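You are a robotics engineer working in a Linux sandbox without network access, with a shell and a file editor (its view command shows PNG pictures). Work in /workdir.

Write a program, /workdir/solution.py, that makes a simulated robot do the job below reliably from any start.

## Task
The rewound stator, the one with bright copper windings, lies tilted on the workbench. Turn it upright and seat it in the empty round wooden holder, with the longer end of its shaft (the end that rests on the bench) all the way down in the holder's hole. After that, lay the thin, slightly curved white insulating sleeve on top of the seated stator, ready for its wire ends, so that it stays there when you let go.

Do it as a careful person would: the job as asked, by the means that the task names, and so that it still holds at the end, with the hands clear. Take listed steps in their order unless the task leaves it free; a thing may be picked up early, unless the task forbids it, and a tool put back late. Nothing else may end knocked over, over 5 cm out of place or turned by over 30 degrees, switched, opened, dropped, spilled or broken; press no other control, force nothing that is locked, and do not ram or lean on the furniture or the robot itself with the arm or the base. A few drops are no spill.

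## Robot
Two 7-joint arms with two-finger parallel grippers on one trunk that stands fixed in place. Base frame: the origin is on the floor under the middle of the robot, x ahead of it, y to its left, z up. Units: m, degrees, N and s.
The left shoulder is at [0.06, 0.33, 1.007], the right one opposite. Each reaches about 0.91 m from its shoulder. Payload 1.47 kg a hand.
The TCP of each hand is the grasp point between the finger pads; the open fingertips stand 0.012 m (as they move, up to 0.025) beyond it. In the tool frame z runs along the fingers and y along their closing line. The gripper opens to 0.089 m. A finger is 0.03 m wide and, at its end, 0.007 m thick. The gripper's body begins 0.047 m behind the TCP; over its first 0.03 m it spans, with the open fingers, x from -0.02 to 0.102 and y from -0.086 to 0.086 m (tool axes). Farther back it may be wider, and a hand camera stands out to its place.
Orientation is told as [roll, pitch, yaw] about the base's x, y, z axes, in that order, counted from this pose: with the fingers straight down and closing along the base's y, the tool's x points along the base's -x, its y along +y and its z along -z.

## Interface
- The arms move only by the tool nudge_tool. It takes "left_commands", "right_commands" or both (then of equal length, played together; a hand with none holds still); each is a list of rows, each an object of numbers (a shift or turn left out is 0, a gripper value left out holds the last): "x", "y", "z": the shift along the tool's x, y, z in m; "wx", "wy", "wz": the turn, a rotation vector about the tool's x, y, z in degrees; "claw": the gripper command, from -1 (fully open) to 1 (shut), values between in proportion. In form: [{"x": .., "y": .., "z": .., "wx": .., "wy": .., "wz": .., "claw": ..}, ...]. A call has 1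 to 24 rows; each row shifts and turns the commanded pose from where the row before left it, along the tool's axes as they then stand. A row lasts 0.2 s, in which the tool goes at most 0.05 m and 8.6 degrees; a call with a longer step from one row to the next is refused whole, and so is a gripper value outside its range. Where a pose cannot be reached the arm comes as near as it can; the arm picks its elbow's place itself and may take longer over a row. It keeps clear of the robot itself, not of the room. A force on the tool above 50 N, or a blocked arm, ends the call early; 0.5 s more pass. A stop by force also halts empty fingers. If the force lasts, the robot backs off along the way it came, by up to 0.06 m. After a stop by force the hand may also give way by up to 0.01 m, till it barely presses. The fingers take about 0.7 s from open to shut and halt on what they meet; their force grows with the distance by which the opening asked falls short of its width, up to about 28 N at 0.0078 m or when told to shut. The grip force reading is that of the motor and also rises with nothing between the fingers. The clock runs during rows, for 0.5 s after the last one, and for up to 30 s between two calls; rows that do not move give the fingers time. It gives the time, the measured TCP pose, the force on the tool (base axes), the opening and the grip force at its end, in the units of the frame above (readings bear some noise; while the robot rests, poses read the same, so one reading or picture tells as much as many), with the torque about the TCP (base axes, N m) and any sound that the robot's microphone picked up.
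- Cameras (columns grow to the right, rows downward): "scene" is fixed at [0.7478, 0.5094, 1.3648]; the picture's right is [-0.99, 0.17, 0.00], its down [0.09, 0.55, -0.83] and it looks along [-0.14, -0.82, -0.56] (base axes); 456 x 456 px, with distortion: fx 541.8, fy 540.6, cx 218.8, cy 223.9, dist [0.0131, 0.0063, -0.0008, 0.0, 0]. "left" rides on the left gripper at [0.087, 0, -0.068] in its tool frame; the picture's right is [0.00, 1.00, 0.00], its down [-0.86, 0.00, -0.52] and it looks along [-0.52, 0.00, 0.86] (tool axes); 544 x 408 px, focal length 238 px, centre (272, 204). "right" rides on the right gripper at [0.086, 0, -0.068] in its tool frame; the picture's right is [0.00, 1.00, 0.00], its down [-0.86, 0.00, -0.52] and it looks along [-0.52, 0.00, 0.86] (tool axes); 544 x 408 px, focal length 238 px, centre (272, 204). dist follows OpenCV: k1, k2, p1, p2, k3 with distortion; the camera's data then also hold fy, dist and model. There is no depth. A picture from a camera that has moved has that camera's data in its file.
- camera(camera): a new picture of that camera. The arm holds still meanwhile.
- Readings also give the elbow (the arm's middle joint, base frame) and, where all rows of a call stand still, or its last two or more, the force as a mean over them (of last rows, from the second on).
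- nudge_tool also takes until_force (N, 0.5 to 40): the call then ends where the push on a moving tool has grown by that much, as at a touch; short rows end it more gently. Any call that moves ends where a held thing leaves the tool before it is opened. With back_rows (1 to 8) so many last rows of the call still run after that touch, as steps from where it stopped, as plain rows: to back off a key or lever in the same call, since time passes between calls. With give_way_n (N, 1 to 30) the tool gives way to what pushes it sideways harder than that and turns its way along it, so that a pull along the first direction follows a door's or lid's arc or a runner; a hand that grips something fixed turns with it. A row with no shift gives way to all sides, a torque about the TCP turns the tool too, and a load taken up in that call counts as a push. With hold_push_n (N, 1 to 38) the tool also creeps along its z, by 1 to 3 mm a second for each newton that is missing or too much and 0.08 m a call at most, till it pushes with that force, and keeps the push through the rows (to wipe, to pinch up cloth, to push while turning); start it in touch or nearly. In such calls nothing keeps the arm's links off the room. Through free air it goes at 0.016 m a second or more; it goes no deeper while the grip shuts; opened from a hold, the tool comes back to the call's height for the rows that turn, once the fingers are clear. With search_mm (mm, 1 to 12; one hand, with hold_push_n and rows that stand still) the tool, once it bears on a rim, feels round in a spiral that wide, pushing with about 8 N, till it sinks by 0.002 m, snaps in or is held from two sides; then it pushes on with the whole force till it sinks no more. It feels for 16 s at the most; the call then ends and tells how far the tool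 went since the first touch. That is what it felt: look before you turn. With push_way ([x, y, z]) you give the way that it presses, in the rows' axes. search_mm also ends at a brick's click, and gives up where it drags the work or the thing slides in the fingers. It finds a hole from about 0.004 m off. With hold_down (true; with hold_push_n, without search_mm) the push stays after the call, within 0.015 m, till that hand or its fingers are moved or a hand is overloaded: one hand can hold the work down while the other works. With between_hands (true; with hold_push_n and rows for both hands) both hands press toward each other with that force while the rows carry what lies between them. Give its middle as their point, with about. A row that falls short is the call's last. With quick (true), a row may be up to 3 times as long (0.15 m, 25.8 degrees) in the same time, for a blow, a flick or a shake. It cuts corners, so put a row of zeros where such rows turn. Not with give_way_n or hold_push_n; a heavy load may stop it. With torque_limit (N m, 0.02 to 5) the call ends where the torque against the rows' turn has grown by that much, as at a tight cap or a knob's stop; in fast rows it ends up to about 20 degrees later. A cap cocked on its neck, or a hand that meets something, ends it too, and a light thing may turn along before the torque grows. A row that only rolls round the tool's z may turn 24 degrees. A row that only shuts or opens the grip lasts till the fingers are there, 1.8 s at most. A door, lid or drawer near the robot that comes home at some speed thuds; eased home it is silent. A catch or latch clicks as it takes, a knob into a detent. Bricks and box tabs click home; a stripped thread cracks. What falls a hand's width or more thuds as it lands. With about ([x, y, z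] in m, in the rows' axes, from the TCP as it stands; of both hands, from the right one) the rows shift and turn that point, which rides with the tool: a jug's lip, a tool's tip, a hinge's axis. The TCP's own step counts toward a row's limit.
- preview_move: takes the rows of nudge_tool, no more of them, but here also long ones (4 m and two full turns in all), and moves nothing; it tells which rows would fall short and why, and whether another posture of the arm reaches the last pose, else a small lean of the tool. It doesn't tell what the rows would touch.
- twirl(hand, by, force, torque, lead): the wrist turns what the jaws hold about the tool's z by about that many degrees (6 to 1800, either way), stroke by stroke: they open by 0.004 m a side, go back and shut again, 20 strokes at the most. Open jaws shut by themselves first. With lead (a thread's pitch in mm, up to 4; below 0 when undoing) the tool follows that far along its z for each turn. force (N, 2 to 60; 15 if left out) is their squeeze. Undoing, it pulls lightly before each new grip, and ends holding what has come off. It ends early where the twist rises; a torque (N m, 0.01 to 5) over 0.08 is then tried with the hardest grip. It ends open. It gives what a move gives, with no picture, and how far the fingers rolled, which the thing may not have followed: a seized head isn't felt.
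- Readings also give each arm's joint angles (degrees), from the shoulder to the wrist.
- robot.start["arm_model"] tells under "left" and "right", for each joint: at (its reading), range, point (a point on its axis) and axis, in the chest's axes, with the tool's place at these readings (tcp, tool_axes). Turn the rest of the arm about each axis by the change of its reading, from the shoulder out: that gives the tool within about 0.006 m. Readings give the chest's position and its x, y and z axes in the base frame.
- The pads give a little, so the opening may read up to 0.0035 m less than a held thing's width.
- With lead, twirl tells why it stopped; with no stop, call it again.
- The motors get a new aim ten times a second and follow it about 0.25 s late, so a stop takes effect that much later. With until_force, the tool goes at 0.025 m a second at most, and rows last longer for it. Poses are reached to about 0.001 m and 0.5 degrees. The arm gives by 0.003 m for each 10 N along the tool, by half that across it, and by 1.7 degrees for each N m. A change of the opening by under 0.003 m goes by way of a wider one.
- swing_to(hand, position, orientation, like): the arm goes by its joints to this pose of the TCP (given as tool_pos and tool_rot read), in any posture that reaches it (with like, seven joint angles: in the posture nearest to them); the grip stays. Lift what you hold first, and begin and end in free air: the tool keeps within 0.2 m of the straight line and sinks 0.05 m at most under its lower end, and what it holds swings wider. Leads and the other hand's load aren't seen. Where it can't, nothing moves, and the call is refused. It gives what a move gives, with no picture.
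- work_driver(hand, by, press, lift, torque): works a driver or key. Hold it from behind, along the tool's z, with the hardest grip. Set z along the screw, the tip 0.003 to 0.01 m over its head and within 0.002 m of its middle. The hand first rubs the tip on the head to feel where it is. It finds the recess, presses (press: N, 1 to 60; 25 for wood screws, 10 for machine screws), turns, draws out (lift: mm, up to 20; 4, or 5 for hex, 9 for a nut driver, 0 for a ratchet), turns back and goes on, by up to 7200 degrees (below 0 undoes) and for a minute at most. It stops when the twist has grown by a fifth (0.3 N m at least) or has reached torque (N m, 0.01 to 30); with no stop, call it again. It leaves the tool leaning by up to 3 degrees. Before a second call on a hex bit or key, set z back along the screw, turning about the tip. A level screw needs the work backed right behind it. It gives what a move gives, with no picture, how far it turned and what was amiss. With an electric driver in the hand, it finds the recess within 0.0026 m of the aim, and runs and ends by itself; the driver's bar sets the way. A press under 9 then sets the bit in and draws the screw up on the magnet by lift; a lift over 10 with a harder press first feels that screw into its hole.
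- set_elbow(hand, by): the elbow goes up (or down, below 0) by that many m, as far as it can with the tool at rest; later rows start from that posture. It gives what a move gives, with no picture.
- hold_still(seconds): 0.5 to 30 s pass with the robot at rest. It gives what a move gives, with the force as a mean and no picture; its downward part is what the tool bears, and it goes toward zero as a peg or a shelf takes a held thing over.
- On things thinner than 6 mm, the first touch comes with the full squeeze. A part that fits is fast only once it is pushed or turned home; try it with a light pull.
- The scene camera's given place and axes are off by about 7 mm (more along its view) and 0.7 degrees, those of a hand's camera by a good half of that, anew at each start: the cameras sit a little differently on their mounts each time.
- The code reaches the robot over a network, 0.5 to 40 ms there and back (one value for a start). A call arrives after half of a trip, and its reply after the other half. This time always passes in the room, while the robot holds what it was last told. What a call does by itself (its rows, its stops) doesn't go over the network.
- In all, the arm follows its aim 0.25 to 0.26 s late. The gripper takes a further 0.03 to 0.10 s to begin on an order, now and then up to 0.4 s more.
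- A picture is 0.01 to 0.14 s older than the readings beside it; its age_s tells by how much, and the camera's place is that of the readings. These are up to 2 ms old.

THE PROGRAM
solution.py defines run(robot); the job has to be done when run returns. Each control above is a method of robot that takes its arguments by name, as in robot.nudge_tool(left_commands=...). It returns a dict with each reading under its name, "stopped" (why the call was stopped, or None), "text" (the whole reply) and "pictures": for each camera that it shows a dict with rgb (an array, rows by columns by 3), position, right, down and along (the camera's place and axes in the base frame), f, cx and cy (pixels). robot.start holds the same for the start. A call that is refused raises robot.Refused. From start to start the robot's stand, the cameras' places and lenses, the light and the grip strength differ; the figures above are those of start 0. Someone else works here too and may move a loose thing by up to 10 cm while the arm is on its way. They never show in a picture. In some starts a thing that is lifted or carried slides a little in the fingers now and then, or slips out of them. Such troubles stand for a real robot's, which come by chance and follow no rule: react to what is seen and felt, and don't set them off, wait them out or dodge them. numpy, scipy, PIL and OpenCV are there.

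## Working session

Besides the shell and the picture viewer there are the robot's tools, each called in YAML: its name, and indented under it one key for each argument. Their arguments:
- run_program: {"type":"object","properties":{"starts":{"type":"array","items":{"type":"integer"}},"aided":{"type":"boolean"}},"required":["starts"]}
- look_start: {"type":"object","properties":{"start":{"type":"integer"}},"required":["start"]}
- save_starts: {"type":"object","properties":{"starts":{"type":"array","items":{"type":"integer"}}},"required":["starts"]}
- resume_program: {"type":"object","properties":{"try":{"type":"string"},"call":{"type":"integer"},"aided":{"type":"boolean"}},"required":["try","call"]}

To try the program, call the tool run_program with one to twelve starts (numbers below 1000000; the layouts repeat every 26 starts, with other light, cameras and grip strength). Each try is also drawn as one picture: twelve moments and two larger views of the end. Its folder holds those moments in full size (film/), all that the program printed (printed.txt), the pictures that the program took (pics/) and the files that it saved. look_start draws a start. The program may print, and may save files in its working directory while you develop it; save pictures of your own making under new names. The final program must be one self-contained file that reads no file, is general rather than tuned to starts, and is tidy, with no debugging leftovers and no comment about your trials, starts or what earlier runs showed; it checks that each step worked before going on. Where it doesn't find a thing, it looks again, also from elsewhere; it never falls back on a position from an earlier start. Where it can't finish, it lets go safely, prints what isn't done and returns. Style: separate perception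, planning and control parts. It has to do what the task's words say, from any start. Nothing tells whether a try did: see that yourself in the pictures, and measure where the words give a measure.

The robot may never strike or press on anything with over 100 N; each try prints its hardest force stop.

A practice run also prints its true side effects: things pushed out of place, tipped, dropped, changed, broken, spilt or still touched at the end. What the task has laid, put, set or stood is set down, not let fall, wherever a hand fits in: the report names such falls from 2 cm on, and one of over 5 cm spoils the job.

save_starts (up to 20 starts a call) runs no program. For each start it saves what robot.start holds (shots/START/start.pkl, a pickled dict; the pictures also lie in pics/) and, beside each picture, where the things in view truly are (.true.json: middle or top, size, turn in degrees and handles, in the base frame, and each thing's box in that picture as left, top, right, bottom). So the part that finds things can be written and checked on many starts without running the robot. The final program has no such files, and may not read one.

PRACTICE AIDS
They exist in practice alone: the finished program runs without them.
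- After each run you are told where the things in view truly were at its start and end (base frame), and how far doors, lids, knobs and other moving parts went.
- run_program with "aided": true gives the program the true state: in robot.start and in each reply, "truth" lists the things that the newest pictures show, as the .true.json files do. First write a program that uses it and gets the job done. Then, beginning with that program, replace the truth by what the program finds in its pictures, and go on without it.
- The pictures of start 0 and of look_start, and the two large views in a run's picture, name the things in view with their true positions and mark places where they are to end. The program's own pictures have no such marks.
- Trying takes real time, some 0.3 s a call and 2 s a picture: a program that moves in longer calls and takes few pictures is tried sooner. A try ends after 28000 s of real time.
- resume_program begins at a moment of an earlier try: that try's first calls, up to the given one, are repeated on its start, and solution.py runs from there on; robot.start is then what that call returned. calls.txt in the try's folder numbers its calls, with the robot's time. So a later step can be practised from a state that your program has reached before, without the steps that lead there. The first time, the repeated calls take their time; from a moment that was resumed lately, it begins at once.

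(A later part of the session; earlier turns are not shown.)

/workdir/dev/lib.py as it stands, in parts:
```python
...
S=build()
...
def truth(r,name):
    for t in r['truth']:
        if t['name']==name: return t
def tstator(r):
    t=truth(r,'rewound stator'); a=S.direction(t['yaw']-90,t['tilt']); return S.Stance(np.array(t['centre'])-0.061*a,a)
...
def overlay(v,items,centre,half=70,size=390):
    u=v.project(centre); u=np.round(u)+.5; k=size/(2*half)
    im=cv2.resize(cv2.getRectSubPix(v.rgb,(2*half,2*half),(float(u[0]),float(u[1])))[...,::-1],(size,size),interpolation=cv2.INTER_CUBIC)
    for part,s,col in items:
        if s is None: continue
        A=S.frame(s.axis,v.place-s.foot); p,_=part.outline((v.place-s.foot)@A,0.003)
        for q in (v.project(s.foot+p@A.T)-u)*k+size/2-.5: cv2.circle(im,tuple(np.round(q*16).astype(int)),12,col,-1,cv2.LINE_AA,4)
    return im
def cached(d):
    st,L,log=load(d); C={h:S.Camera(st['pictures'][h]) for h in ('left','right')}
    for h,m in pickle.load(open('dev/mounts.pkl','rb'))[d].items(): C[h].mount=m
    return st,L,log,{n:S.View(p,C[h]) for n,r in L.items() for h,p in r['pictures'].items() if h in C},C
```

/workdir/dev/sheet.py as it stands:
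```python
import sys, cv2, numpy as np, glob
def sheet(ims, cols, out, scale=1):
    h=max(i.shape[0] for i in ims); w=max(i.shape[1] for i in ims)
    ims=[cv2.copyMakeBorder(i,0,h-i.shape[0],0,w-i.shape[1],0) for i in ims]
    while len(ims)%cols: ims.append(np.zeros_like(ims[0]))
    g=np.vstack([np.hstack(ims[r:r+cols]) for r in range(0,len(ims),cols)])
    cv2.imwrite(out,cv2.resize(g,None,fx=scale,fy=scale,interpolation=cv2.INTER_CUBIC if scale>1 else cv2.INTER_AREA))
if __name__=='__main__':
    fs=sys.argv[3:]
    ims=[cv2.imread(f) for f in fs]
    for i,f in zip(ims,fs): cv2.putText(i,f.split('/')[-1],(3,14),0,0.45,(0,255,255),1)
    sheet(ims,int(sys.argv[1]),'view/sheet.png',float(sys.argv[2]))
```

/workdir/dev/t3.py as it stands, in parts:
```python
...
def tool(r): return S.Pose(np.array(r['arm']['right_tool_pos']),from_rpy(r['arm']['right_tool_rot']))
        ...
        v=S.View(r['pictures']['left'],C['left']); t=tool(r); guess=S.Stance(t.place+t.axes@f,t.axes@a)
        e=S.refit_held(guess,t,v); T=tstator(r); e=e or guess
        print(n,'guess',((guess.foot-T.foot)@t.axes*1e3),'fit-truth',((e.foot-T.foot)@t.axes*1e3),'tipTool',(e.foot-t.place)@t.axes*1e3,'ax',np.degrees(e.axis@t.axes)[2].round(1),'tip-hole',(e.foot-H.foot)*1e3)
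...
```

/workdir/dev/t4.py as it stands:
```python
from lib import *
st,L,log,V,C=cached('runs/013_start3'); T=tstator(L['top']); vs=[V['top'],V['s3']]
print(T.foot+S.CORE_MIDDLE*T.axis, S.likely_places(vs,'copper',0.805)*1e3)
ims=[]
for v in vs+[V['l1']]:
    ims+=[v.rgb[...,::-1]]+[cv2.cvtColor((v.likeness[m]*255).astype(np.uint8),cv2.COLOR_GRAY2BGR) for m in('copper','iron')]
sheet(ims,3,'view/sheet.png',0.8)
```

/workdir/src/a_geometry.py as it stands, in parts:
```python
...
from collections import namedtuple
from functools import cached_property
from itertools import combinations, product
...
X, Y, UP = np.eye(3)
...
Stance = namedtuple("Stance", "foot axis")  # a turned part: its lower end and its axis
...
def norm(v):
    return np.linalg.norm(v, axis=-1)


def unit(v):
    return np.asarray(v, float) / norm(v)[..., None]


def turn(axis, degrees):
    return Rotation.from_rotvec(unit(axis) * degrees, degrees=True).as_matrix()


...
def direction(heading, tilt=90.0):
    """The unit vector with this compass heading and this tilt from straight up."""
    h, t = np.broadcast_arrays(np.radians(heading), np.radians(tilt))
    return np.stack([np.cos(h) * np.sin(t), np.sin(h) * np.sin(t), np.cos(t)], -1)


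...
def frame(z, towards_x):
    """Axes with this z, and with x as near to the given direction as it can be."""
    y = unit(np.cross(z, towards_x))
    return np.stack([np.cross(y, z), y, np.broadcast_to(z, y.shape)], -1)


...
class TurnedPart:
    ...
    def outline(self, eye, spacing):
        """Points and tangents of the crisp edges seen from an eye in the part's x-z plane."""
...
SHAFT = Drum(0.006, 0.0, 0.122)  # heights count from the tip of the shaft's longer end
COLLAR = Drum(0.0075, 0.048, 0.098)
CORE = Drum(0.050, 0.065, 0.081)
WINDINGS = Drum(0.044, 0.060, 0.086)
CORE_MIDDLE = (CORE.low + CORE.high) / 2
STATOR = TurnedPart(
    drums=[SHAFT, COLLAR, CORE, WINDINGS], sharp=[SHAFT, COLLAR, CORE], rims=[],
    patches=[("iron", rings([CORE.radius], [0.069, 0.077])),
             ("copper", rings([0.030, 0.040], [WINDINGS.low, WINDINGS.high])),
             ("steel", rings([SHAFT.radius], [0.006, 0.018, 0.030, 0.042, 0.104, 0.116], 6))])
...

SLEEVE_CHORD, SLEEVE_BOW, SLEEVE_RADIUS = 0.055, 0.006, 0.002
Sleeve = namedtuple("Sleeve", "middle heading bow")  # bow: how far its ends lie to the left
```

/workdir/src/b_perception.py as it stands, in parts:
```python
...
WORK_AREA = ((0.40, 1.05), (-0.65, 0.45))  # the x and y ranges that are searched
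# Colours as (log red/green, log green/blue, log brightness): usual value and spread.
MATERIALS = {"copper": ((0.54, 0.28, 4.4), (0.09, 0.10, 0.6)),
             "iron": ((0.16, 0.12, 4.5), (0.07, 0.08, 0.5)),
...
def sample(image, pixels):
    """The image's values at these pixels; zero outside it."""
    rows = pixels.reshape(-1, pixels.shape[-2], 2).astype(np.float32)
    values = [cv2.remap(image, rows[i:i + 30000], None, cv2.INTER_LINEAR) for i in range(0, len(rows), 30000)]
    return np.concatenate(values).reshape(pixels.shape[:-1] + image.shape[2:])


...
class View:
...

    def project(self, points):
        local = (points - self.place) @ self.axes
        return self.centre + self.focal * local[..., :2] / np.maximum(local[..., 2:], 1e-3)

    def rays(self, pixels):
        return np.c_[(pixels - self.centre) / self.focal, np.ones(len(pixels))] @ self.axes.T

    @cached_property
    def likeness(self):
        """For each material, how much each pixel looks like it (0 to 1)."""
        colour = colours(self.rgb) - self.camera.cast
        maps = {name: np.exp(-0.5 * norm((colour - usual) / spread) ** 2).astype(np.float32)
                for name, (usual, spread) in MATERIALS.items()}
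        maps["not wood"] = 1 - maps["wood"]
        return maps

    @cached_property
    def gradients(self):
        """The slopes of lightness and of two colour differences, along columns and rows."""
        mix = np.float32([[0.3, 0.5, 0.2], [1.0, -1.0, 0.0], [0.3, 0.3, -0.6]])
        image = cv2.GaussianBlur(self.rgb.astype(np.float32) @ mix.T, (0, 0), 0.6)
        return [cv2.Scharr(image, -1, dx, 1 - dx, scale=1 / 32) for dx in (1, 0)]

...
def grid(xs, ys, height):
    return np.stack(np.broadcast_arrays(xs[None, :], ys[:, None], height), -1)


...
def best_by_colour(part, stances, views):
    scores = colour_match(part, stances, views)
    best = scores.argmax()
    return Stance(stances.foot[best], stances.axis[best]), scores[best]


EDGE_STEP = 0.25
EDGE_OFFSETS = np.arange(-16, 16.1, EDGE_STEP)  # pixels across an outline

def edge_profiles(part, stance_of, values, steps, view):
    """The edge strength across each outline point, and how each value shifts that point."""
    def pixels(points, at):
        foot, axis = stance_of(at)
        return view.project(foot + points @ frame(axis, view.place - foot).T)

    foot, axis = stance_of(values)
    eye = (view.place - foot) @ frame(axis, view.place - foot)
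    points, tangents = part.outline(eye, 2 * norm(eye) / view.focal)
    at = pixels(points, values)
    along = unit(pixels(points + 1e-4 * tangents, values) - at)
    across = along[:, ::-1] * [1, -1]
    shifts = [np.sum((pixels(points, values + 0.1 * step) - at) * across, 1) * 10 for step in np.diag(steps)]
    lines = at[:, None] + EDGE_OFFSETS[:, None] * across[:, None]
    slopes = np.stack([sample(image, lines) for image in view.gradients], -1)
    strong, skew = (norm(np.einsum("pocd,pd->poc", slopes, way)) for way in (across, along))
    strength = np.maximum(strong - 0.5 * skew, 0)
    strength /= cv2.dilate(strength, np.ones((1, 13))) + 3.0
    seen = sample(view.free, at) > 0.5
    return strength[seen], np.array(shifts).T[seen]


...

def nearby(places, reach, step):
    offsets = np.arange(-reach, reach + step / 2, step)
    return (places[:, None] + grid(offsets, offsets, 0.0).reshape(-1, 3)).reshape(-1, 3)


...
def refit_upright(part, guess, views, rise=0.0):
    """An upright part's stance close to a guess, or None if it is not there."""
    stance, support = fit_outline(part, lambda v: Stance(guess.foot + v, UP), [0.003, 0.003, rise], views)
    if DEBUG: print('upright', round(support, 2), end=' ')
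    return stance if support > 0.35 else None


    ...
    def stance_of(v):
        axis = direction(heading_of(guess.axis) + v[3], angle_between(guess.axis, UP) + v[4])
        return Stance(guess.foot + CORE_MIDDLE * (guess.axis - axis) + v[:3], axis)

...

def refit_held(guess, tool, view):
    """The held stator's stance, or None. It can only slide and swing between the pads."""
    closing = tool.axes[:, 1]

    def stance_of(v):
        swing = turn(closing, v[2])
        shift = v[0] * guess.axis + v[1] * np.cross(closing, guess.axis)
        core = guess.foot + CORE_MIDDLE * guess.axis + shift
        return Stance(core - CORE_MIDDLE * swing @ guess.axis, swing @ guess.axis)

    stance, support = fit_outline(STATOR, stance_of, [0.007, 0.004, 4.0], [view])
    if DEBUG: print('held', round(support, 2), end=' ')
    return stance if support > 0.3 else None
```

View /workdir/view/sheet.png

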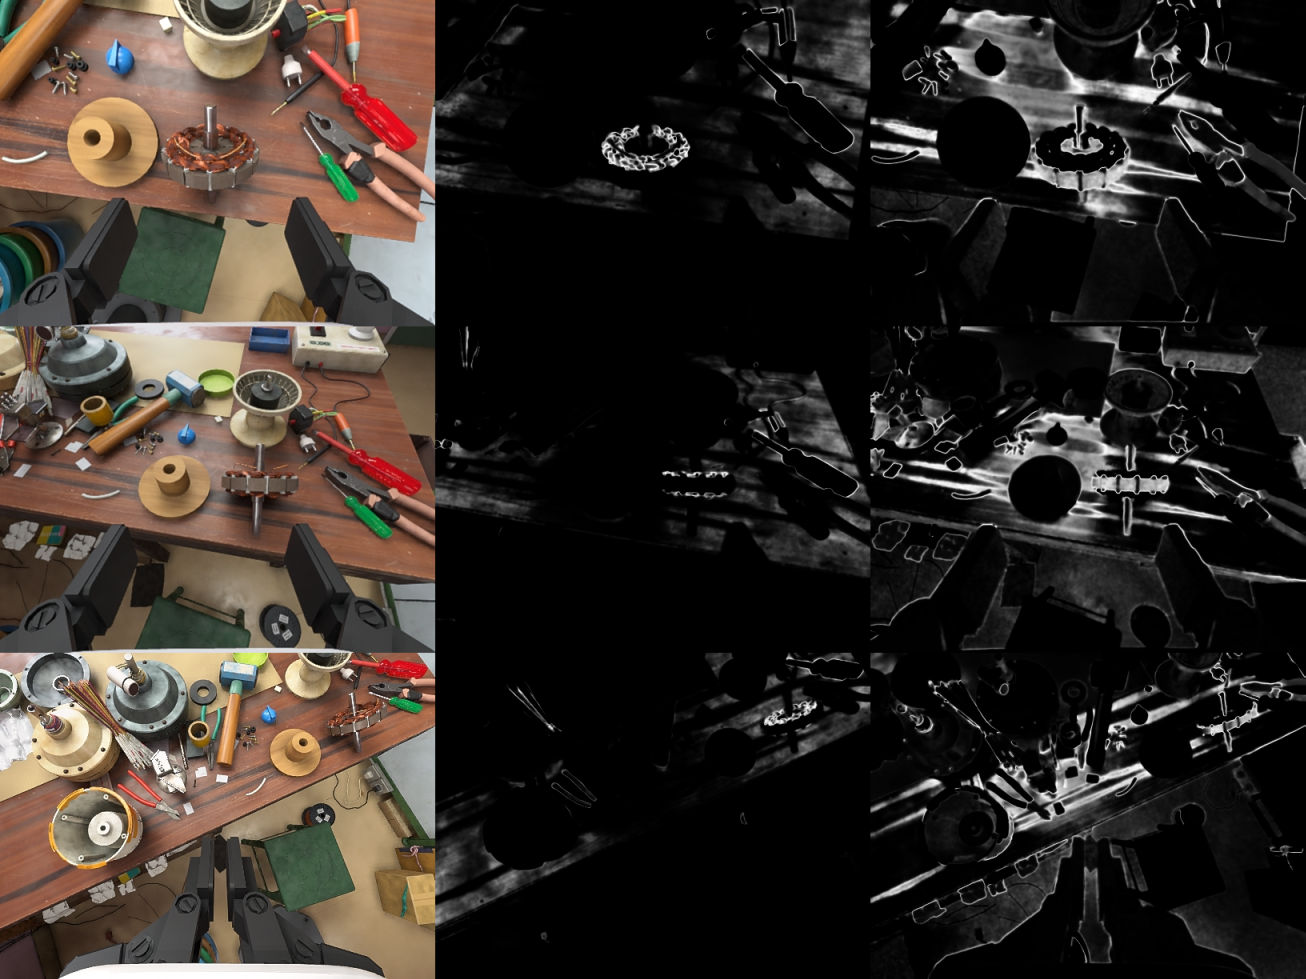

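```bash
cd /workdir; python3 - <<'E'
p='src/b_perception.py'; s=open(p).read()
s=s.replace('"copper": ((0.54, 0.28, 4.4), (0.09, 0.10, 0.6))','"copper": ((0.60, 0.31, 4.4), (0.12, 0.11, 0.6))')
s=s.replace('''        maps["not wood"] = 1 - maps["wood"]
''','''        detail = colour[..., 2] - cv2.GaussianBlur(colour[..., 2], (0, 0), 2.5)
        roughness = cv2.GaussianBlur(detail ** 2, (0, 0), 2.5)
        maps["copper"] *= roughness / (roughness + 0.04 ** 2)
        maps["not wood"] = 1 - maps["wood"]
''')
open(p,'w').write(s)
E
python3 dev/t4.py; python3 dev/t3.py | cut -c1-170
```

```text
[ 0.78 -0.28  0.81] [[ 785. -300.  805.]
 [ 775. -245.  805.]
 [1045. -420.  805.]
 [ 920. -405.  805.]
 [ 765. -480.  805.]]
runs/013_start2 H [-0.23 -0.71 -0.24] Hl-H [ 0.01 -0.26  0.  ]
held 0.43 grip_l guess [ 0.77 -0.   -0.51] fit-truth [-21.88  -0.     5.19] tipTool [-135.17   -0.     23.74] ax -11.3 tip-hole [ -73.6  -132.64   -9.69]
held 0.52 turn_l guess [1.16 0.06 2.81] fit-truth [-1.57  0.06 -0.98] tipTool [-115.26    0.     14.25] ax -3.6 tip-hole [ -10.64 -132.87    7.82]
held 0.45 over_l guess [ 0.7  -0.2   3.25] fit-truth [ 0.08 -0.2   0.57] tipTool [-113.15    0.     15.36] ax -4.4 tip-hole [-0.24  0.16 66.3 ]
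held 0.49 hover_l guess [ 1.01 -0.28  3.25] fit-truth [-1.72 -0.28  0.44] tipTool [-115.25    0.     15.24] ax -4.5 tip-hole [ 1.44  2.08 51.53]
held 0.5 down_l guess [ 1.04 -0.08  3.53] fit-truth [-1.77 -0.08  0.61] tipTool [-115.33   -0.     15.13] ax -4.5 tip-hole [ 1.68  1.98 48.46]
held 0.47 hover_l guess [1.27 0.13 2.92] fit-truth [-1.52  0.13  0.13] tipTool [-115.32   -0.     15.26] ax -4.5 tip-hole [-0.62 -0.42 51.75]
held 0.42 down_l guess [ 0.92 -0.23  2.04] fit-truth [-1.6  -0.23 -0.5 ] tipTool [-115.05   -0.     15.5 ] ax -4.9 tip-hole [0.59 0.11 4.71]
runs/013_start3 H [ 0.17  0.19 -0.07] Hl-H [0.44 1.05 0.  ]
held 0.43 grip_l guess [ 0.99  0.45 -0.96] fit-truth [ 2.03  0.45 -0.58] tipTool [-111.81    0.     18.06] ax -4.9 tip-hole [ -55.68 -131.46    6.44]
held 0.5 turn_l guess [ 0.95 -0.02  0.4 ] fit-truth [-0.14 -0.02  1.36] tipTool [-113.95    0.     18.63] ax -5.9 tip-hole [  -7.94 -130.05   10.8 ]
held 0.45 over_l guess [1.23 0.41 1.17] fit-truth [0.5  0.41 1.85] tipTool [-113.6     0.     18.35] ax -4.7 tip-hole [ 0.75 -1.18 65.38]
held 0.47 hover_l guess [ 1.19 -0.37  0.79] fit-truth [-1.77 -0.37  1.7 ] tipTool [-115.82    0.     18.59] ax -5.0 tip-hole [ 1.04  1.34 52.14]
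held 0.42 down_l guess [ 0.92 -0.33  0.97] fit-truth [-2.07 -0.33  1.91] tipTool [-115.84    0.     18.62] ax -5.2 tip-hole [3.22 1.39 3.83]
runs/013_start5 H [ 0.48 -0.26 -0.19] Hl-H [ 0.92 -0.43  0.  ]
held 0.39 grip_l guess [ 1.18 -0.35 -1.12] fit-truth [11.24 -0.35 -8.12] tipTool [-103.36    0.     11.1 ] ax -1.8 tip-hole [ -51.53 -129.57   17.51]
held 0.49 turn_l guess [2.09 0.55 2.86] fit-truth [-0.39  0.55  1.31] tipTool [-115.9     0.     16.56] ax -3.4 tip-hole [ -10.   -131.61    8.7 ]
held 0.46 over_l guess [ 1.51 -0.25  3.11] fit-truth [ 1.05 -0.25  2.41] tipTool [-113.88    0.     17.4 ] ax -4.0 tip-hole [-0.27  1.67 68.02]
held 0.45 hover_l guess [ 1.3  -0.14  3.08] fit-truth [ 1.03 -0.14  2.02] tipTool [-113.69   -0.     17.04] ax -3.9 tip-hole [ 1.44  1.4  55.04]
held 0.36 down_l guess [ 1.71 -0.57  3.03] fit-truth [ 0.31 -0.57  5.12] tipTool [-114.81    0.     20.2 ] ax -6.8 tip-hole [4.91 3.16 6.02]
runs/013_start9 H [-0.56 -0.25  0.16] Hl-H [-0.59  0.87  0.  ]
held 0.41 grip_l guess [0.15 0.61 1.64] fit-truth [0.38 0.61 2.81] tipTool [-112.87   -0.     21.23] ax -8.6 tip-hole [ -54.81 -131.16    2.42]
held 0.52 turn_l guess [0.72 0.34 4.34] fit-truth [-1.54  0.34 -1.22] tipTool [-115.36   -0.     14.49] ax -4.4 tip-hole [ -10.39 -133.71    7.48]
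held 0.46 over_l guess [6.   0.2  3.66] fit-truth [0.4  0.2  0.57] tipTool [-118.7     0.     16.97] ax -5.6 tip-hole [ 2.24  0.87 59.18]
held 0.49 hover_l guess [6.07 0.66 3.42] fit-truth [ 0.07  0.66 -0.01] tipTool [-119.1     0.     16.63] ax -5.3 tip-hole [ 0.92  0.18 53.92]
held 0.42 down_l guess [6.07 0.73 3.37] fit-truth [1.47 0.73 3.42] tipTool [-117.7     0.     20.11] ax -8.1 tip-hole [5.1  1.79 6.93]
```

View /workdir/view/sheet.png

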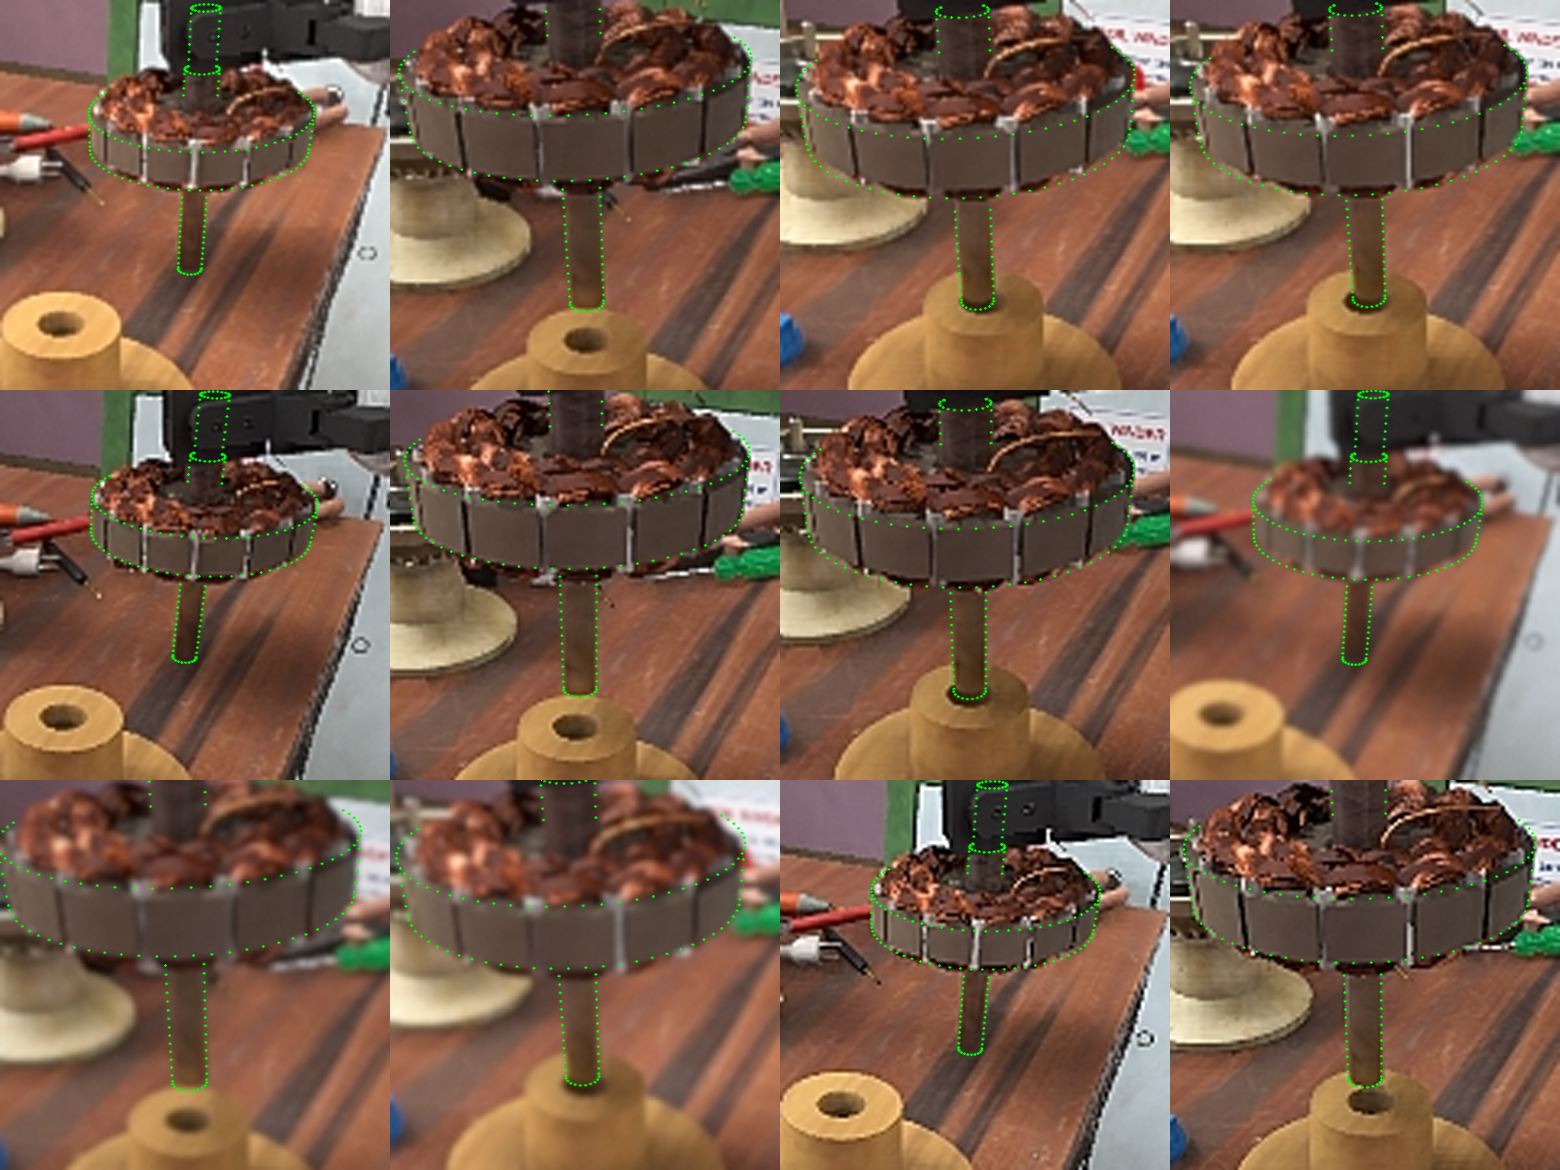

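```bash
cd /workdir; python3 - <<'E'
p='src/a_geometry.py'; s=open(p).read()
s=s.replace("sharp=[SHAFT, COLLAR, CORE], rims=[],","sharp=[SHAFT, COLLAR, CORE],\n    rims=[(0.0475, CORE.low - 0.0015), (0.0475, CORE.high + 0.0015)],")
s=s.replace('''Sleeve = namedtuple("Sleeve", "middle heading bow")  # bow: how far its ends lie to the left
''','''Sleeve = namedtuple("Sleeve", "middle heading bow")  # bow: how far its ends lie to the left
WIRE_RADIUS, WIRE_HEIGHT = 0.035, 0.092  # the loose wire ends arch over the windings here


def sleeve_line(sleeve, shares):
    """Points along one sleeve or many (shares of -1 to 1 span it), and its left side."""
    along, left = (direction(sleeve.heading + angle)[..., None, :] for angle in (0, 90))
    bow, shares = np.asarray(sleeve.bow)[..., None, None], np.asarray(shares)[:, None]
    return sleeve.middle[..., None, :] + shares * SLEEVE_CHORD / 2 * along + bow * shares ** 2 * left, left
''')
open(p,'w').write(s)
p='src/b_perception.py'; s=open(p).read()
a=s.index('def edge_profiles'); b=s.index('def nearby')
s=s[:a]+'''def edge_profiles(part, heights, stance_of, values, steps, view):
    """The edge strength across each outline point, and how each value shifts that point."""
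    def pixels(points, at):
        foot, axis = stance_of(at)
        return view.project(foot + points @ frame(axis, view.place - foot).T)

    foot, axis = stance_of(values)
    eye = (view.place - foot) @ frame(axis, view.place - foot)
    points, tangents = part.outline(eye, 2 * norm(eye) / view.focal)
    at = pixels(points, values)
    along = unit(pixels(points + 1e-4 * tangents, values) - at)
    across = along[:, ::-1] * [1, -1]
    shifts = [np.sum((pixels(points, values + 0.1 * step) - at) * across, 1) * 10 for step in np.diag(steps)]
    lines = at[:, None] + EDGE_OFFSETS[:, None] * across[:, None]
    slopes = np.stack([sample(image, lines) for image in view.gradients], -1)
    strong, skew = (norm(np.einsum("pocd,pd->poc", slopes, way)) for way in (across, along))
    strength = np.maximum(strong - 0.5 * skew, 0)
    strength /= cv2.dilate(strength, np.ones((1, 13))) + 3.0
    seen = (sample(view.free, at) > 0.5) & (points[:, 2] >= heights[0]) & (points[:, 2] <= heights[1])
    return strength[seen], np.array(shifts).T[seen]


def climb(score, count, tries=1200):
    """The values, each of about unit size, that score best, by a narrowing random search."""
    chance, best = np.random.default_rng(0), np.zeros(count)
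    for width in 0.5 ** np.arange(6):
        values = best + width * chance.normal(size=(tries, count))
        scores = score(values)
        best = values[scores.argmax()]
    return best, scores.max()


def fit_outline(part, stance_of, spread, views, heights=(-1.0, 1.0)):
    """Lay the part's outline on the views' edges; returns the stance and its support (0 to 1).

    stance_of maps a few values, zero at the first guess, to a stance; spread tells how
    far off each may be. Only the outline between the given heights of the part is used.
    """
    def support_of(tries):
        columns = np.rint((tries @ shifts.T - EDGE_OFFSETS[0]) / EDGE_STEP).astype(int)
        return profiles[np.arange(len(profiles)), np.clip(columns, 0, len(EDGE_OFFSETS) - 1)].mean(1)

    values = np.zeros(len(spread))
    for steps in np.outer([1.0, 0.35, 0.12], spread):
        found = [edge_profiles(part, heights, stance_of, values, steps, view) for view in views]
        profiles, shifts = (np.concatenate(arrays) for arrays in zip(*found))
        if len(profiles) < 30:
            return stance_of(values), 0.0
        best, support = climb(support_of, len(spread))
        values = values + best * steps
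    return stance_of(values), support


'''+s[b:]
a=s.index('def refit_held')
s=s[:a]+'''def find_held(guess, tool, view, lowest=0.0):
    """The held stator's stance, or None. It can only slide and swing between the pads.

    Below the height lowest, the shaft is taken to be out of sight.
    """
    def moved(stance, pivot, slide, shift, swing):
        side = np.cross(tool.axes[:, 1], stance.axis)
        axis = direction(0.0, swing) @ [side, tool.axes[:, 1], stance.axis]
        place = np.stack([pivot - slide, shift], -1) @ [stance.axis, side]
        return Stance(stance.foot + place - pivot * axis, axis)

    ranges = np.arange(-0.006, 0.022, 0.002), np.arange(-0.012, 0.013, 0.003), np.arange(-15, 16, 1.5)
    tries = moved(guess, GRIP_HEIGHT, *np.array(list(product(*ranges))).T)
    rough, score = best_by_colour(STATOR, tries, [view])
    stance, support = fit_outline(STATOR, lambda v: moved(rough, CORE_MIDDLE, *v), [0.002, 0.002, 3.0],
                                  [view], (lowest, COLLAR.high - 0.003))
    if DEBUG: print('held', round(score, 2), round(support, 2), end=' ')
    return stance if score > 0.15 and support > 0.3 else None


# ---- Thin things: the sleeve and the wire ends ----

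def ridge(views, channel, points, side):
    """By how much a channel is brighter at these points than on both sides, and the views' count."""
    total = seen = 0
    for view in views:
        middle, left, right = (sample(view.logs[channel], view.project(points + k * side)) for k in (0, 1, -1))
        free = np.minimum(*(sample(view.free, view.project(points + k * side)) for k in (1, -1))) > 0.99
        total, seen = total + free * np.clip(middle - np.maximum(left, right), 0, 1), seen + free
    return total / (seen + 0.3)


def sleeve_match(sleeves, views):
    """How clearly each sleeve shows as a white line of the right length."""
    points, left = sleeve_line(sleeves, np.r_[np.linspace(-0.95, 0.95, 12), -1.15, 1.15])
    line = np.sqrt(ridge(views, "white", points, 2.2 * SLEEVE_RADIUS * left))
    body, beyond = line[..., :-2], line[..., -2:]
    return body.mean(-1) - 0.5 * body.std(-1) - 0.25 * beyond.mean(-1)


def find_sleeve(views, height, around=None, reach=0.12):
    """The sleeve whose middle line lies at about this height, or None."""
    area = WORK_AREA if around is None else around[:2, None] + [-reach, reach]
    places = grid(*(np.arange(low, high, 0.002) for low, high in area), height)
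    thin = np.max([ridge(views, "white", places, 2.2 * SLEEVE_RADIUS * direction(h)) for h in (0, 60, 120)], 0)
    places = places.reshape(-1, 3)[np.argsort(thin, None)[-1500:]]
    index, heading, bow = np.array(list(product(range(len(places)), range(0, 180, 9), (-1, 1)))).T
    best = sleeve_match(Sleeve(places[index], heading, bow * SLEEVE_BOW), views).argmax()

    def varied(v):
        return Sleeve(places[index[best]] + v[..., :3] * [0.002, 0.002, 0.001 * (len(views) > 1)],
                      heading[best] + 4 * v[..., 3], bow[best] * SLEEVE_BOW + 0.001 * v[..., 4])

    values, score = climb(lambda v: sleeve_match(varied(v), views), 5, 500)
    if DEBUG: print('sleeve', round(score, 2), end=' ')
    return varied(values) if score > 0.4 else None


def wire_evidence(view, stator):
    """For each whole degree of heading round the upright stator, how much a wire shows there."""
    outward = direction(np.arange(360))
    radii = WIRE_RADIUS + np.arange(-0.004, 0.0041, 0.0005)
    points = stator.foot + WIRE_HEIGHT * UP + radii[:, None, None] * outward
    line = np.sqrt(ridge([view], "green", points, 0.002 * outward))
    return np.mean([np.roll(line, k, 1) for k in range(-12, 13)], 0).max(0)
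'''
s=s.replace('''    @cached_property
    def gradients(self):''','''    @cached_property
    def logs(self):
        """The log of the weakest colour, which is high on white things, and of green."""
        image = np.log(cv2.GaussianBlur(self.rgb.astype(np.float32), (0, 0), 0.6) + 20)
        return {"white": image.min(2), "green": image[..., 1].copy()}

    @cached_property
    def gradients(self):''')
open(p,'w').write(s)
p='src/a_geometry.py'; s=open(p).read()
s=s.replace("CORE_MIDDLE = (CORE.low + CORE.high) / 2\n","CORE_MIDDLE = (CORE.low + CORE.high) / 2\nGRIP_HEIGHT = 0.1145  # the fingers take the shaft here, just clear of its collar\n")
open(p,'w').write(s)
E
sed -i 's/S.refit_held(guess,t,v)/S.find_held(guess,t,v,0.05 if n=="down_l" else 0)/' dev/t3.py; python3 dev/t3.py | grep -v grip_l | cut -c1-20,45-170
cat > dev/t5.py <<'E'
from lib import *
ims=[]
for d in sorted(glob.glob('runs/010_*')):
    st,L,log,V,C=cached(d); T=np.array(truth(L['s1'],'curved glass sleeve')['centre']); print(d[5:],end=' ')
    for vs in [['s1'],['s1','s2','s3'],['slv'],['slv','s3']]:
        if not all(n in V for n in vs): continue
        t=time.time(); s=S.find_sleeve([V[n] for n in vs],0.762); print(s and ((s.middle-T)*1e3,round(s.heading),round(s.bow*1e3)),end=' | ')
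    if 'end' in V:
        T=truth(L['end'],'curved glass sleeve'); c=np.array(truth(L['end'],'rewound stator')['centre'])
        s=S.find_sleeve([V['end']],0.855,c,0.05); print(T and T['centre'],s and s.middle,end=''); ims.append(overlay(V['end'],[],c))
    if 'look' in V and truth(L['look'],'rewound stator') and truth(L['look'],'rewound stator')['tilt']<3:
        c=tstator(L['look']); c=S.refit_upright(S.STATOR,S.Stance(c.foot,S.UP),[V['look']]); e=S.wire_evidence(V['look'],c); print('\n  wire',(e[::15]*100).astype(int),end=''); ims.append(overlay(V['look'],[],c.foot+.08*S.UP))
    print()
sheet(ims[:8],4,'view/sheet.png')
E
python3 dev/t5.py | sed 's/array//g'
```

```text
runs/013_start2 H [--0.3   0.39  0.  ]
held 0.36 0.58 turn_ fit-truth [-1.95  0.06 -1.33] tipTool [-115.63    0.     13.9 ] ax -3.5 tip-hole [ -10.94 -133.19    6.99]
held 0.31 0.53 over_72] fit-truth [ 0.39 -0.2   0.56] tipTool [-112.84   -0.     15.36] ax -4.6 tip-hole [-0.18  0.04 66.11]
held 0.31 0.42 hover.71] fit-truth [ 3.86 -0.28 20.74] tipTool [-109.67    0.     35.54] ax -11.8 tip-hole [19.81 11.73 54.42]
held 0.31 0.45 down_99] fit-truth [ 3.55 -0.08 20.19] tipTool [-110.01    0.     34.71] ax -11.5 tip-hole [19.4  11.25 51.21]
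held 0.31 0.41 hover] fit-truth [ 3.92  0.13 19.5 ] tipTool [-109.87   -0.     34.63] ax -11.6 tip-hole [16.93  8.76 54.58]
held 0.27 0.47 down_51] fit-truth [  0.55  -0.23 -11.13] tipTool [-112.9    -0.      4.87] ax -0.8 tip-hole [-8.5  -4.91  7.45]
runs/013_start3 H [ 0.44 1.05 0.  ]
held 0.37 0.54 turn_11] fit-truth [-2.19 -0.02  0.46] tipTool [-116.     -0.     17.73] ax -4.2 tip-hole [  -8.91 -130.57    8.97]
held 0.32 0.53 over_ fit-truth [0.8  0.41 2.  ] tipTool [-113.3    0.    18.5] ax -4.8 tip-hole [ 0.93 -1.1  65.78]
held 0.3 0.41 hover_5 ] fit-truth [ 1.64 -0.37 24.98] tipTool [-112.41   -0.     41.87] ax -13.4 tip-hole [21.86 12.29 53.22]
held 0.29 0.46 down_68] fit-truth [  0.19  -0.33 -16.93] tipTool [-113.58    0.     -0.22] ax 4.2 tip-hole [-13.13  -7.26   8.13]
runs/013_start5 H [  1.17 -0.76  0.  ]
held 0.33 0.55 turn_ fit-truth [-0.19  0.55  1.28] tipTool [-115.69   -0.     16.52] ax -3.2 tip-hole [ -10.   -131.61    8.78]
held 0.3 0.44 over_l8] fit-truth [-0.26 -0.25  3.39] tipTool [-115.19   -0.     18.38] ax -6.0 tip-hole [ 0.49  2.07 66.49]
held 0.29 0.39 hover.06] fit-truth [ 5.51 -0.14 27.77] tipTool [-109.21   -0.     42.79] ax -14.0 tip-hole [24.6  13.4  56.73]
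held 0.24 0.49 down_  ] fit-truth [ 2.19 -0.57 -5.19] tipTool [-112.93   -0.      9.88] ax -0.7 tip-hole [-4.02 -1.47  8.8 ]
runs/013_start9 H [--0.59  0.87  0.  ]
held 0.32 0.56 turn_ fit-truth [ 0.12  0.34 -0.1 ] tipTool [-113.7    -0.     15.62] ax -5.6 tip-hole [  -9.24 -133.08    9.01]
held 0.3 0.53 over_lfit-truth [-1.82  0.2   0.22] tipTool [-120.92    0.     16.62] ax -5.5 tip-hole [ 1.72  0.59 57.02]
held 0.29 0.55 hover] fit-truth [0.58 0.66 0.15] tipTool [-118.59    0.     16.79] ax -5.4 tip-hole [ 1.11  0.29 54.42]
held 0.31 0.56 down_ fit-truth [-1.55  0.73 -0.4 ] tipTool [-120.73   -0.     16.28] ax -5.4 tip-hole [ 1.45 -0.15  4.36]
010_start1 sleeve 0.59 (([-2.95,  1.59,  0.  ]), 106, -6) | sleeve 0.72 (([-2.88,  0.58,  1.29]), 106, -7) | sleeve 0.77 (([-1.47, -1.4 ,  0.  ]), 106, -7) | sleeve 0.77 (([-2.51,  0.01,  1.63]), 106, -7) | sleeve 0.82 [0.782, -0.14, 0.855] [ 0.78 -0.14  0.85]upright 0.43 
  wire [13  6  9  6  7 11  8 13 21 25 12 20 14  8  8 14 27 24 20 16 16  6 11  9]
010_start10 sleeve 0.73 (([-2.64,  1.71,  0.  ]), 105, -7) | sleeve 0.82 (([-2.69,  1.1 ,  1.39]), 106, -7) | sleeve 0.8 (([-1.09, -0.45,  0.  ]), 106, -7) | sleeve 0.83 (([-1.99,  0.61,  1.62]), 106, -7) | sleeve 0.85 [0.784, -0.139, 0.855] [ 0.78 -0.14  0.85]upright 0.46 
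  wire [34 21 17 12 16 12 13 24 25 32 50 48 23 13 19 22 25 21 19 17 17 28 15 15]
010_start2 sleeve 0.66 (([-2.13,  1.87,  0.  ]), 105, -6) | sleeve 0.75 (([-1.92,  0.89,  1.26]), 106, -7) | sleeve 0.8 (([-2.1 ,  0.12,  0.  ]), 106, -7) | sleeve 0.79 (([-1.89,  0.24,  1.44]), 106, -7) | sleeve 0.37 [0.689, -0.001, 0.762] Noneupright 0.49 
  wire [ 9  6  6  7  9 11 12 11 12 11 16 17 15 17 14 11 10 27 45 19 16 15 12  7]
010_start3 sleeve 0.64 (([-1.3 ,  1.73,  0.  ]), 106, -6) | sleeve 0.77 (([-1.72,  0.75,  2.16]), 106, -7) | sleeve 0.8 (([-0.17, -1.87,  0.  ]), 107, -7) | sleeve 0.82 (([-1.62,  0.48,  2.23]), 106, -7) | sleeve 0.0 [0.26, -0.274, 0.002] None
010_start4 sleeve 0.74 (([-2.49,  0.49,  0.  ]), 106, -7) | sleeve 0.82 (([-2.48,  0.45,  1.35]), 106, -7) | sleeve 0.83 (([-0.88, -5.  ,  0.  ]), 109, -6) | sleeve 0.85 (([-2.75, -0.81,  2.3 ]), 107, -7) | sleeve 0.88 [0.776, -0.143, 0.856] [ 0.78 -0.15  0.85]upright 0.42 
  wire [17 14 22 20 13 20 12 14 26 37 27 23 31 20 14 17 22 36 23 30 18 11 11 18]
010_start5 sleeve 0.65 (([-1.64, -0.42,  0.  ]), 107, -6) | sleeve 0.75 (([-1.59, -0.75,  1.14]), 106, -7) | 
010_start6 sleeve 0.66 (([-1.15, -0.18,  0.  ]), 107, -6) | sleeve 0.77 (([-1.7 , -0.11,  1.52]), 106, -7) | sleeve 0.79 (([-1.03, -0.87,  0.  ]), 106, -7) | sleeve 0.81 (([-1.67, -0.14,  1.53]), 106, -7) | sleeve 0.84 [0.779, -0.186, 0.855] [ 0.78 -0.18  0.85]upright 0.45 
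  wire [12 21 23 11 19 11 12 15 14 21 14 11 15 12 27 13 12 21 39 37 23 16 16 10]
010_start7 sleeve 0.71 (([-1.44,  0.8 ,  0.  ]), 107, -7) | sleeve 0.8 (([-1.98,  0.86,  1.73]), 106, -7) | sleeve 0.81 (([-0.34, -0.35,  0.  ]), 107, -6) | sleeve 0.84 (([-2.22,  1.12,  2.09]), 106, -7) | sleeve 0.0 [0.52, -0.384, 0.002] None
010_start8 sleeve 0.71 (([-2.23, -0.11,  0.  ]), 107, -7) | sleeve 0.81 (([-2.16,  0.51,  1.32]), 106, -7) | sleeve 0.81 (([-2.4 ,  0.19,  0.  ]), 106, -7) | sleeve 0.83 (([-1.97,  0.17,  1.07]), 106, -7) | sleeve 0.37 [0.689, -0.001, 0.762] Noneupright 0.45 
  wire [11 17 32 18 16 13 12 17 26 48 61 61 61 24 14 36 40 37 54 30 30 21 11 15]
010_start9 sleeve 0.71 (([-2.3 ,  0.13,  0.  ]), 107, -8) | sleeve 0.81 (([-2.14, -0.08,  0.95]), 106, -7) | sleeve 0.81 (([-0.6 , -3.53,  0.  ]), 108, -7) | sleeve 0.84 (([-2.06, -0.28,  1.54]), 106, -7) | sleeve 0.0 [0.065, -0.817, 0.002] None
```

View /workdir/view/sheet.png

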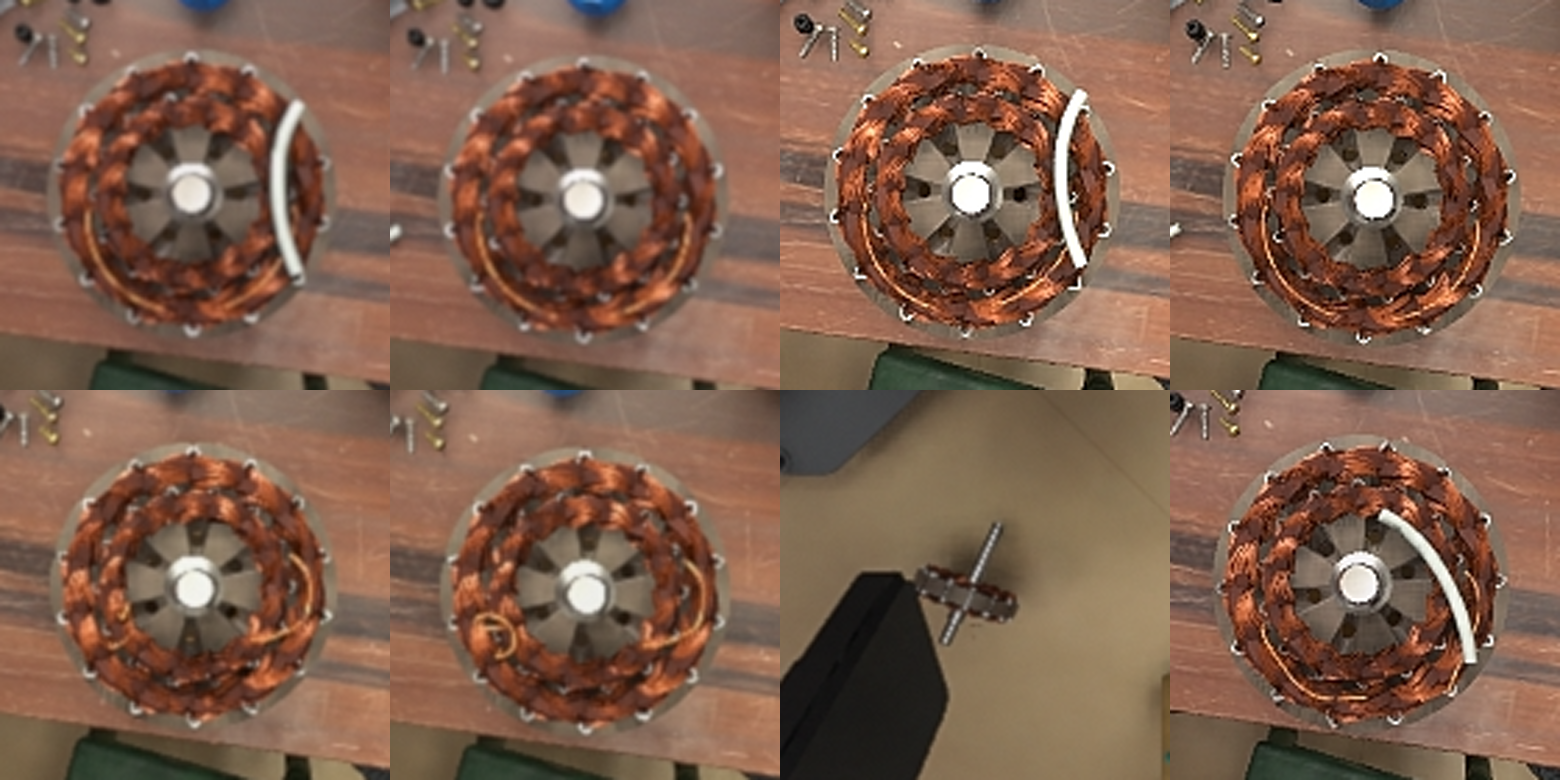

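```bash
cd /workdir; python3 - <<'E'
p='src/b_perception.py'; s=open(p).read()
a=s.index('def find_held'); b=s.index('# ---- Thin things')
s=s[:a]+'''def find_held(guess, tool, view, lowest=0.0):
    """The held stator's stance, or None. It can only slide and swing between the pads.

    Below the height lowest, the shaft is taken to be out of sight.
    """
    def moved(stance, pivot, slide, shift, swing):
        axis = turn(tool.axes[:, 1], swing) @ stance.axis
        side = np.cross(tool.axes[:, 1], stance.axis)
        return Stance(stance.foot + (pivot - slide) * stance.axis + shift * side - pivot * axis, axis)

    fits = []
    for slide, swing in product((0.0, 0.007, 0.014), (-7, 0, 7)):
        start = moved(guess, GRIP_HEIGHT, slide, 0.0, swing)
        fits.append(fit_outline(STATOR, lambda v: moved(start, CORE_MIDDLE, *v), [0.002, 0.002, 2.0],
                                [view], (lowest, COLLAR.high - 0.003)))
    stance, support = max(fits, key=lambda fit: fit[1])
    if DEBUG: print('held', round(support, 2), round(max([0]+[f[1] for f in fits if norm(f[0].foot - stance.foot) > 0.004]), 2), end=' ')
    return stance if support > 0.3 else None


'''+s[b:]
s=s.replace('''    @cached_property
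    def keypoints(self):''','''    def without(self, background):
        """This view, less the edges that an earlier view from the same place has too."""
        now, change = np.array(self.gradients), np.subtract(self.gradients, background.gradients)
        fresh = copy(self)
        fresh.gradients = np.where((norm(change) ** 2).sum(0)[..., None] < (norm(now) ** 2).sum(0)[..., None], change, now)
        return fresh

    @cached_property
    def keypoints(self):''')
s=s.replace('''return {"white": image.min(2), "green": image[..., 1].copy()}''','''return {"white": image.min(2), "brassy": image @ np.float32([-0.8, 2.0, -0.8])}''').replace('[view], "green"','[view], "brassy"').replace("score > 0.4 else None","score > 0.5 else None")
open(p,'w').write(s)
p='src/a_geometry.py'; s=open(p).read()
s=s.replace("from functools","from copy import copy\nfrom functools").replace("0.055, 0.006, 0.002","0.055, 0.007, 0.002")
open(p,'w').write(s)
E
echo plain; python3 dev/t3.py | grep -E 'held' | grep -v grip_l | sed -E 's/guess \[[^]]*\]//; s/tip-hole.*//' > /tmp/a; sed -i 's/v=S.View(r\[.pictures.\]\[.left.\],C\[.left.\]);/v=S.View(r["pictures"]["left"],C["left"]).without(V["l2"]);/' dev/t3.py;  python3 dev/t3.py | grep -E 'held' | grep -v grip_l | sed -E 's/guess \[[^]]*\]//; s/tip-hole.*//' > /tmp/b; paste <(sed -E 's/fit-truth \[[^]]*\]//' /tmp/a) /tmp/b | tr -s ' '; python3 dev/t5.py | grep wire
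```

```text
plain
held 0.58 0.41 turn_l tipTool [-115.58 -0. 14.29] ax -4.0 	held 0.52 0.39 turn_l fit-truth [-1.68 0.06 -1.05] tipTool [-115.36 -0. 14.18] ax -4.2 
held 0.54 0.43 over_l tipTool [-112.63 0. 15.33] ax -4.4 	held 0.52 0.39 over_l fit-truth [ 0.71 -0.2 0.84] tipTool [-112.52 -0. 15.63] ax -4.7 
held 0.55 0.44 hover_l tipTool [-112.37 0. 14.8 ] ax -4.2 	held 0.53 0.43 hover_l fit-truth [ 0.94 -0.28 0.57] tipTool [-112.6 -0. 15.37] ax -4.7 
held 0.53 0.49 down_l tipTool [-112.58 -0. 17.61] ax -6.3 	held 0.53 0.42 down_l fit-truth [ 0.92 -0.08 2.17] tipTool [-112.65 -0. 16.69] ax -5.7 
held 0.54 0.42 hover_l tipTool [-112.81 -0. 14.81] ax -4.3 	held 0.53 0.4 hover_l fit-truth [-1.11 0.13 -0.14] tipTool [-114.91 -0. 14.99] ax -4.5 
held 0.56 0.48 down_l tipTool [-114.63 -0. 15.18] ax -4.9 	held 0.55 0.46 down_l fit-truth [-1.28 -0.23 -0.99] tipTool [-114.72 0. 15.01] ax -4.6 
held 0.55 0.43 turn_l tipTool [-113.23 0. 18.11] ax -4.9 	held 0.53 0.41 turn_l fit-truth [ 0.96 -0.02 1.03] tipTool [-112.85 -0. 18.31] ax -5.5 
held 0.54 0.44 over_l tipTool [-113.48 0. 18.55] ax -4.7 	held 0.52 0.4 over_l fit-truth [0.55 0.41 1.96] tipTool [-113.54 0. 18.47] ax -4.6 
held 0.52 0.44 hover_l tipTool [-114.02 -0. 18.26] ax -4.6 	held 0.51 0.41 hover_l fit-truth [-1.53 -0.37 1.73] tipTool [-115.58 -0. 18.62] ax -4.9 
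held 0.55 0.48 down_l tipTool [-115.75 0. 18.01] ax -5.2 	held 0.53 0.48 down_l fit-truth [-2. -0.33 1.08] tipTool [-115.77 0. 17.79] ax -5.0 
held 0.55 0.45 turn_l tipTool [-115.68 -0. 16.55] ax -3.2 	held 0.51 0.43 turn_l fit-truth [0.22 0.55 1.3 ] tipTool [-115.29 -0. 16.54] ax -2.5 
held 0.51 0.41 over_l tipTool [-114.05 0. 17.54] ax -4.2 	held 0.48 0.37 over_l fit-truth [ 0.57 -0.25 2.84] tipTool [-114.36 0. 17.83] ax -3.9 
held 0.52 0.43 hover_l tipTool [-116.51 0. 17.27] ax -4.2 	held 0.5 0.42 hover_l fit-truth [ 1.13 -0.14 1.54] tipTool [-113.6 0. 16.56] ax -3.6 
held 0.51 0.47 down_l tipTool [-115.14 0. 18.78] ax -6.4 	held 0.5 0.47 down_l fit-truth [-0.28 -0.57 4.44] tipTool [-115.41 -0. 19.51] ax -7.3 
held 0.57 0.44 turn_l tipTool [-115.6 0. 14.43] ax -4.5 	held 0.53 0.39 turn_l fit-truth [-1.8 0.34 -1.14] tipTool [-115.62 -0. 14.58] ax -4.6 
held 0.53 0.44 over_l tipTool [-120.95 0. 16.94] ax -5.7 	held 0.51 0.44 over_l fit-truth [0.67 0.2 0.04] tipTool [-118.43 0. 16.43] ax -5.2 
held 0.55 0.43 hover_l tipTool [-118.41 -0. 16.88] ax -5.3 	held 0.52 0.43 hover_l fit-truth [ 0.72 0.66 -0.04] tipTool [-118.45 0. 16.6 ] ax -5.2 
held 0.56 0.45 down_l tipTool [-120.61 0. 16.49] ax -5.5 	held 0.54 0.44 down_l fit-truth [-1.23 0.73 -0.09] tipTool [-120.4 -0. 16.59] ax -5.5 
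  wire [ 9 11  7  5  5  8  6  9 15 19 16  9  7  9  8 10 19 17 17 19 17  4  5  8]
  wire [31 19 12  8 14 10  9 13 17 24 37 37 26 10 13 13 26 19 17 24 19 17  8 14]
  wire [ 7  3  4  7  8 14  9  9 11  9 12 16 14 11 13 10  7 22 34 12 14 10 10  5]
  wire [14 18 21 20 13 14 13 15 17 24 21 19 28 18 11 13 19 29 19 21 19 14 10 13]
  wire [ 7 20 23 17 14 14 10 11 11 15 11 11 14 11 21 10  7 19 33 30 18 13 16  6]
  wire [ 9 13 23 12 11 11  8 11 19 31 46 48 45 17  8 27 33 30 41 23 27 26 14  9]
```

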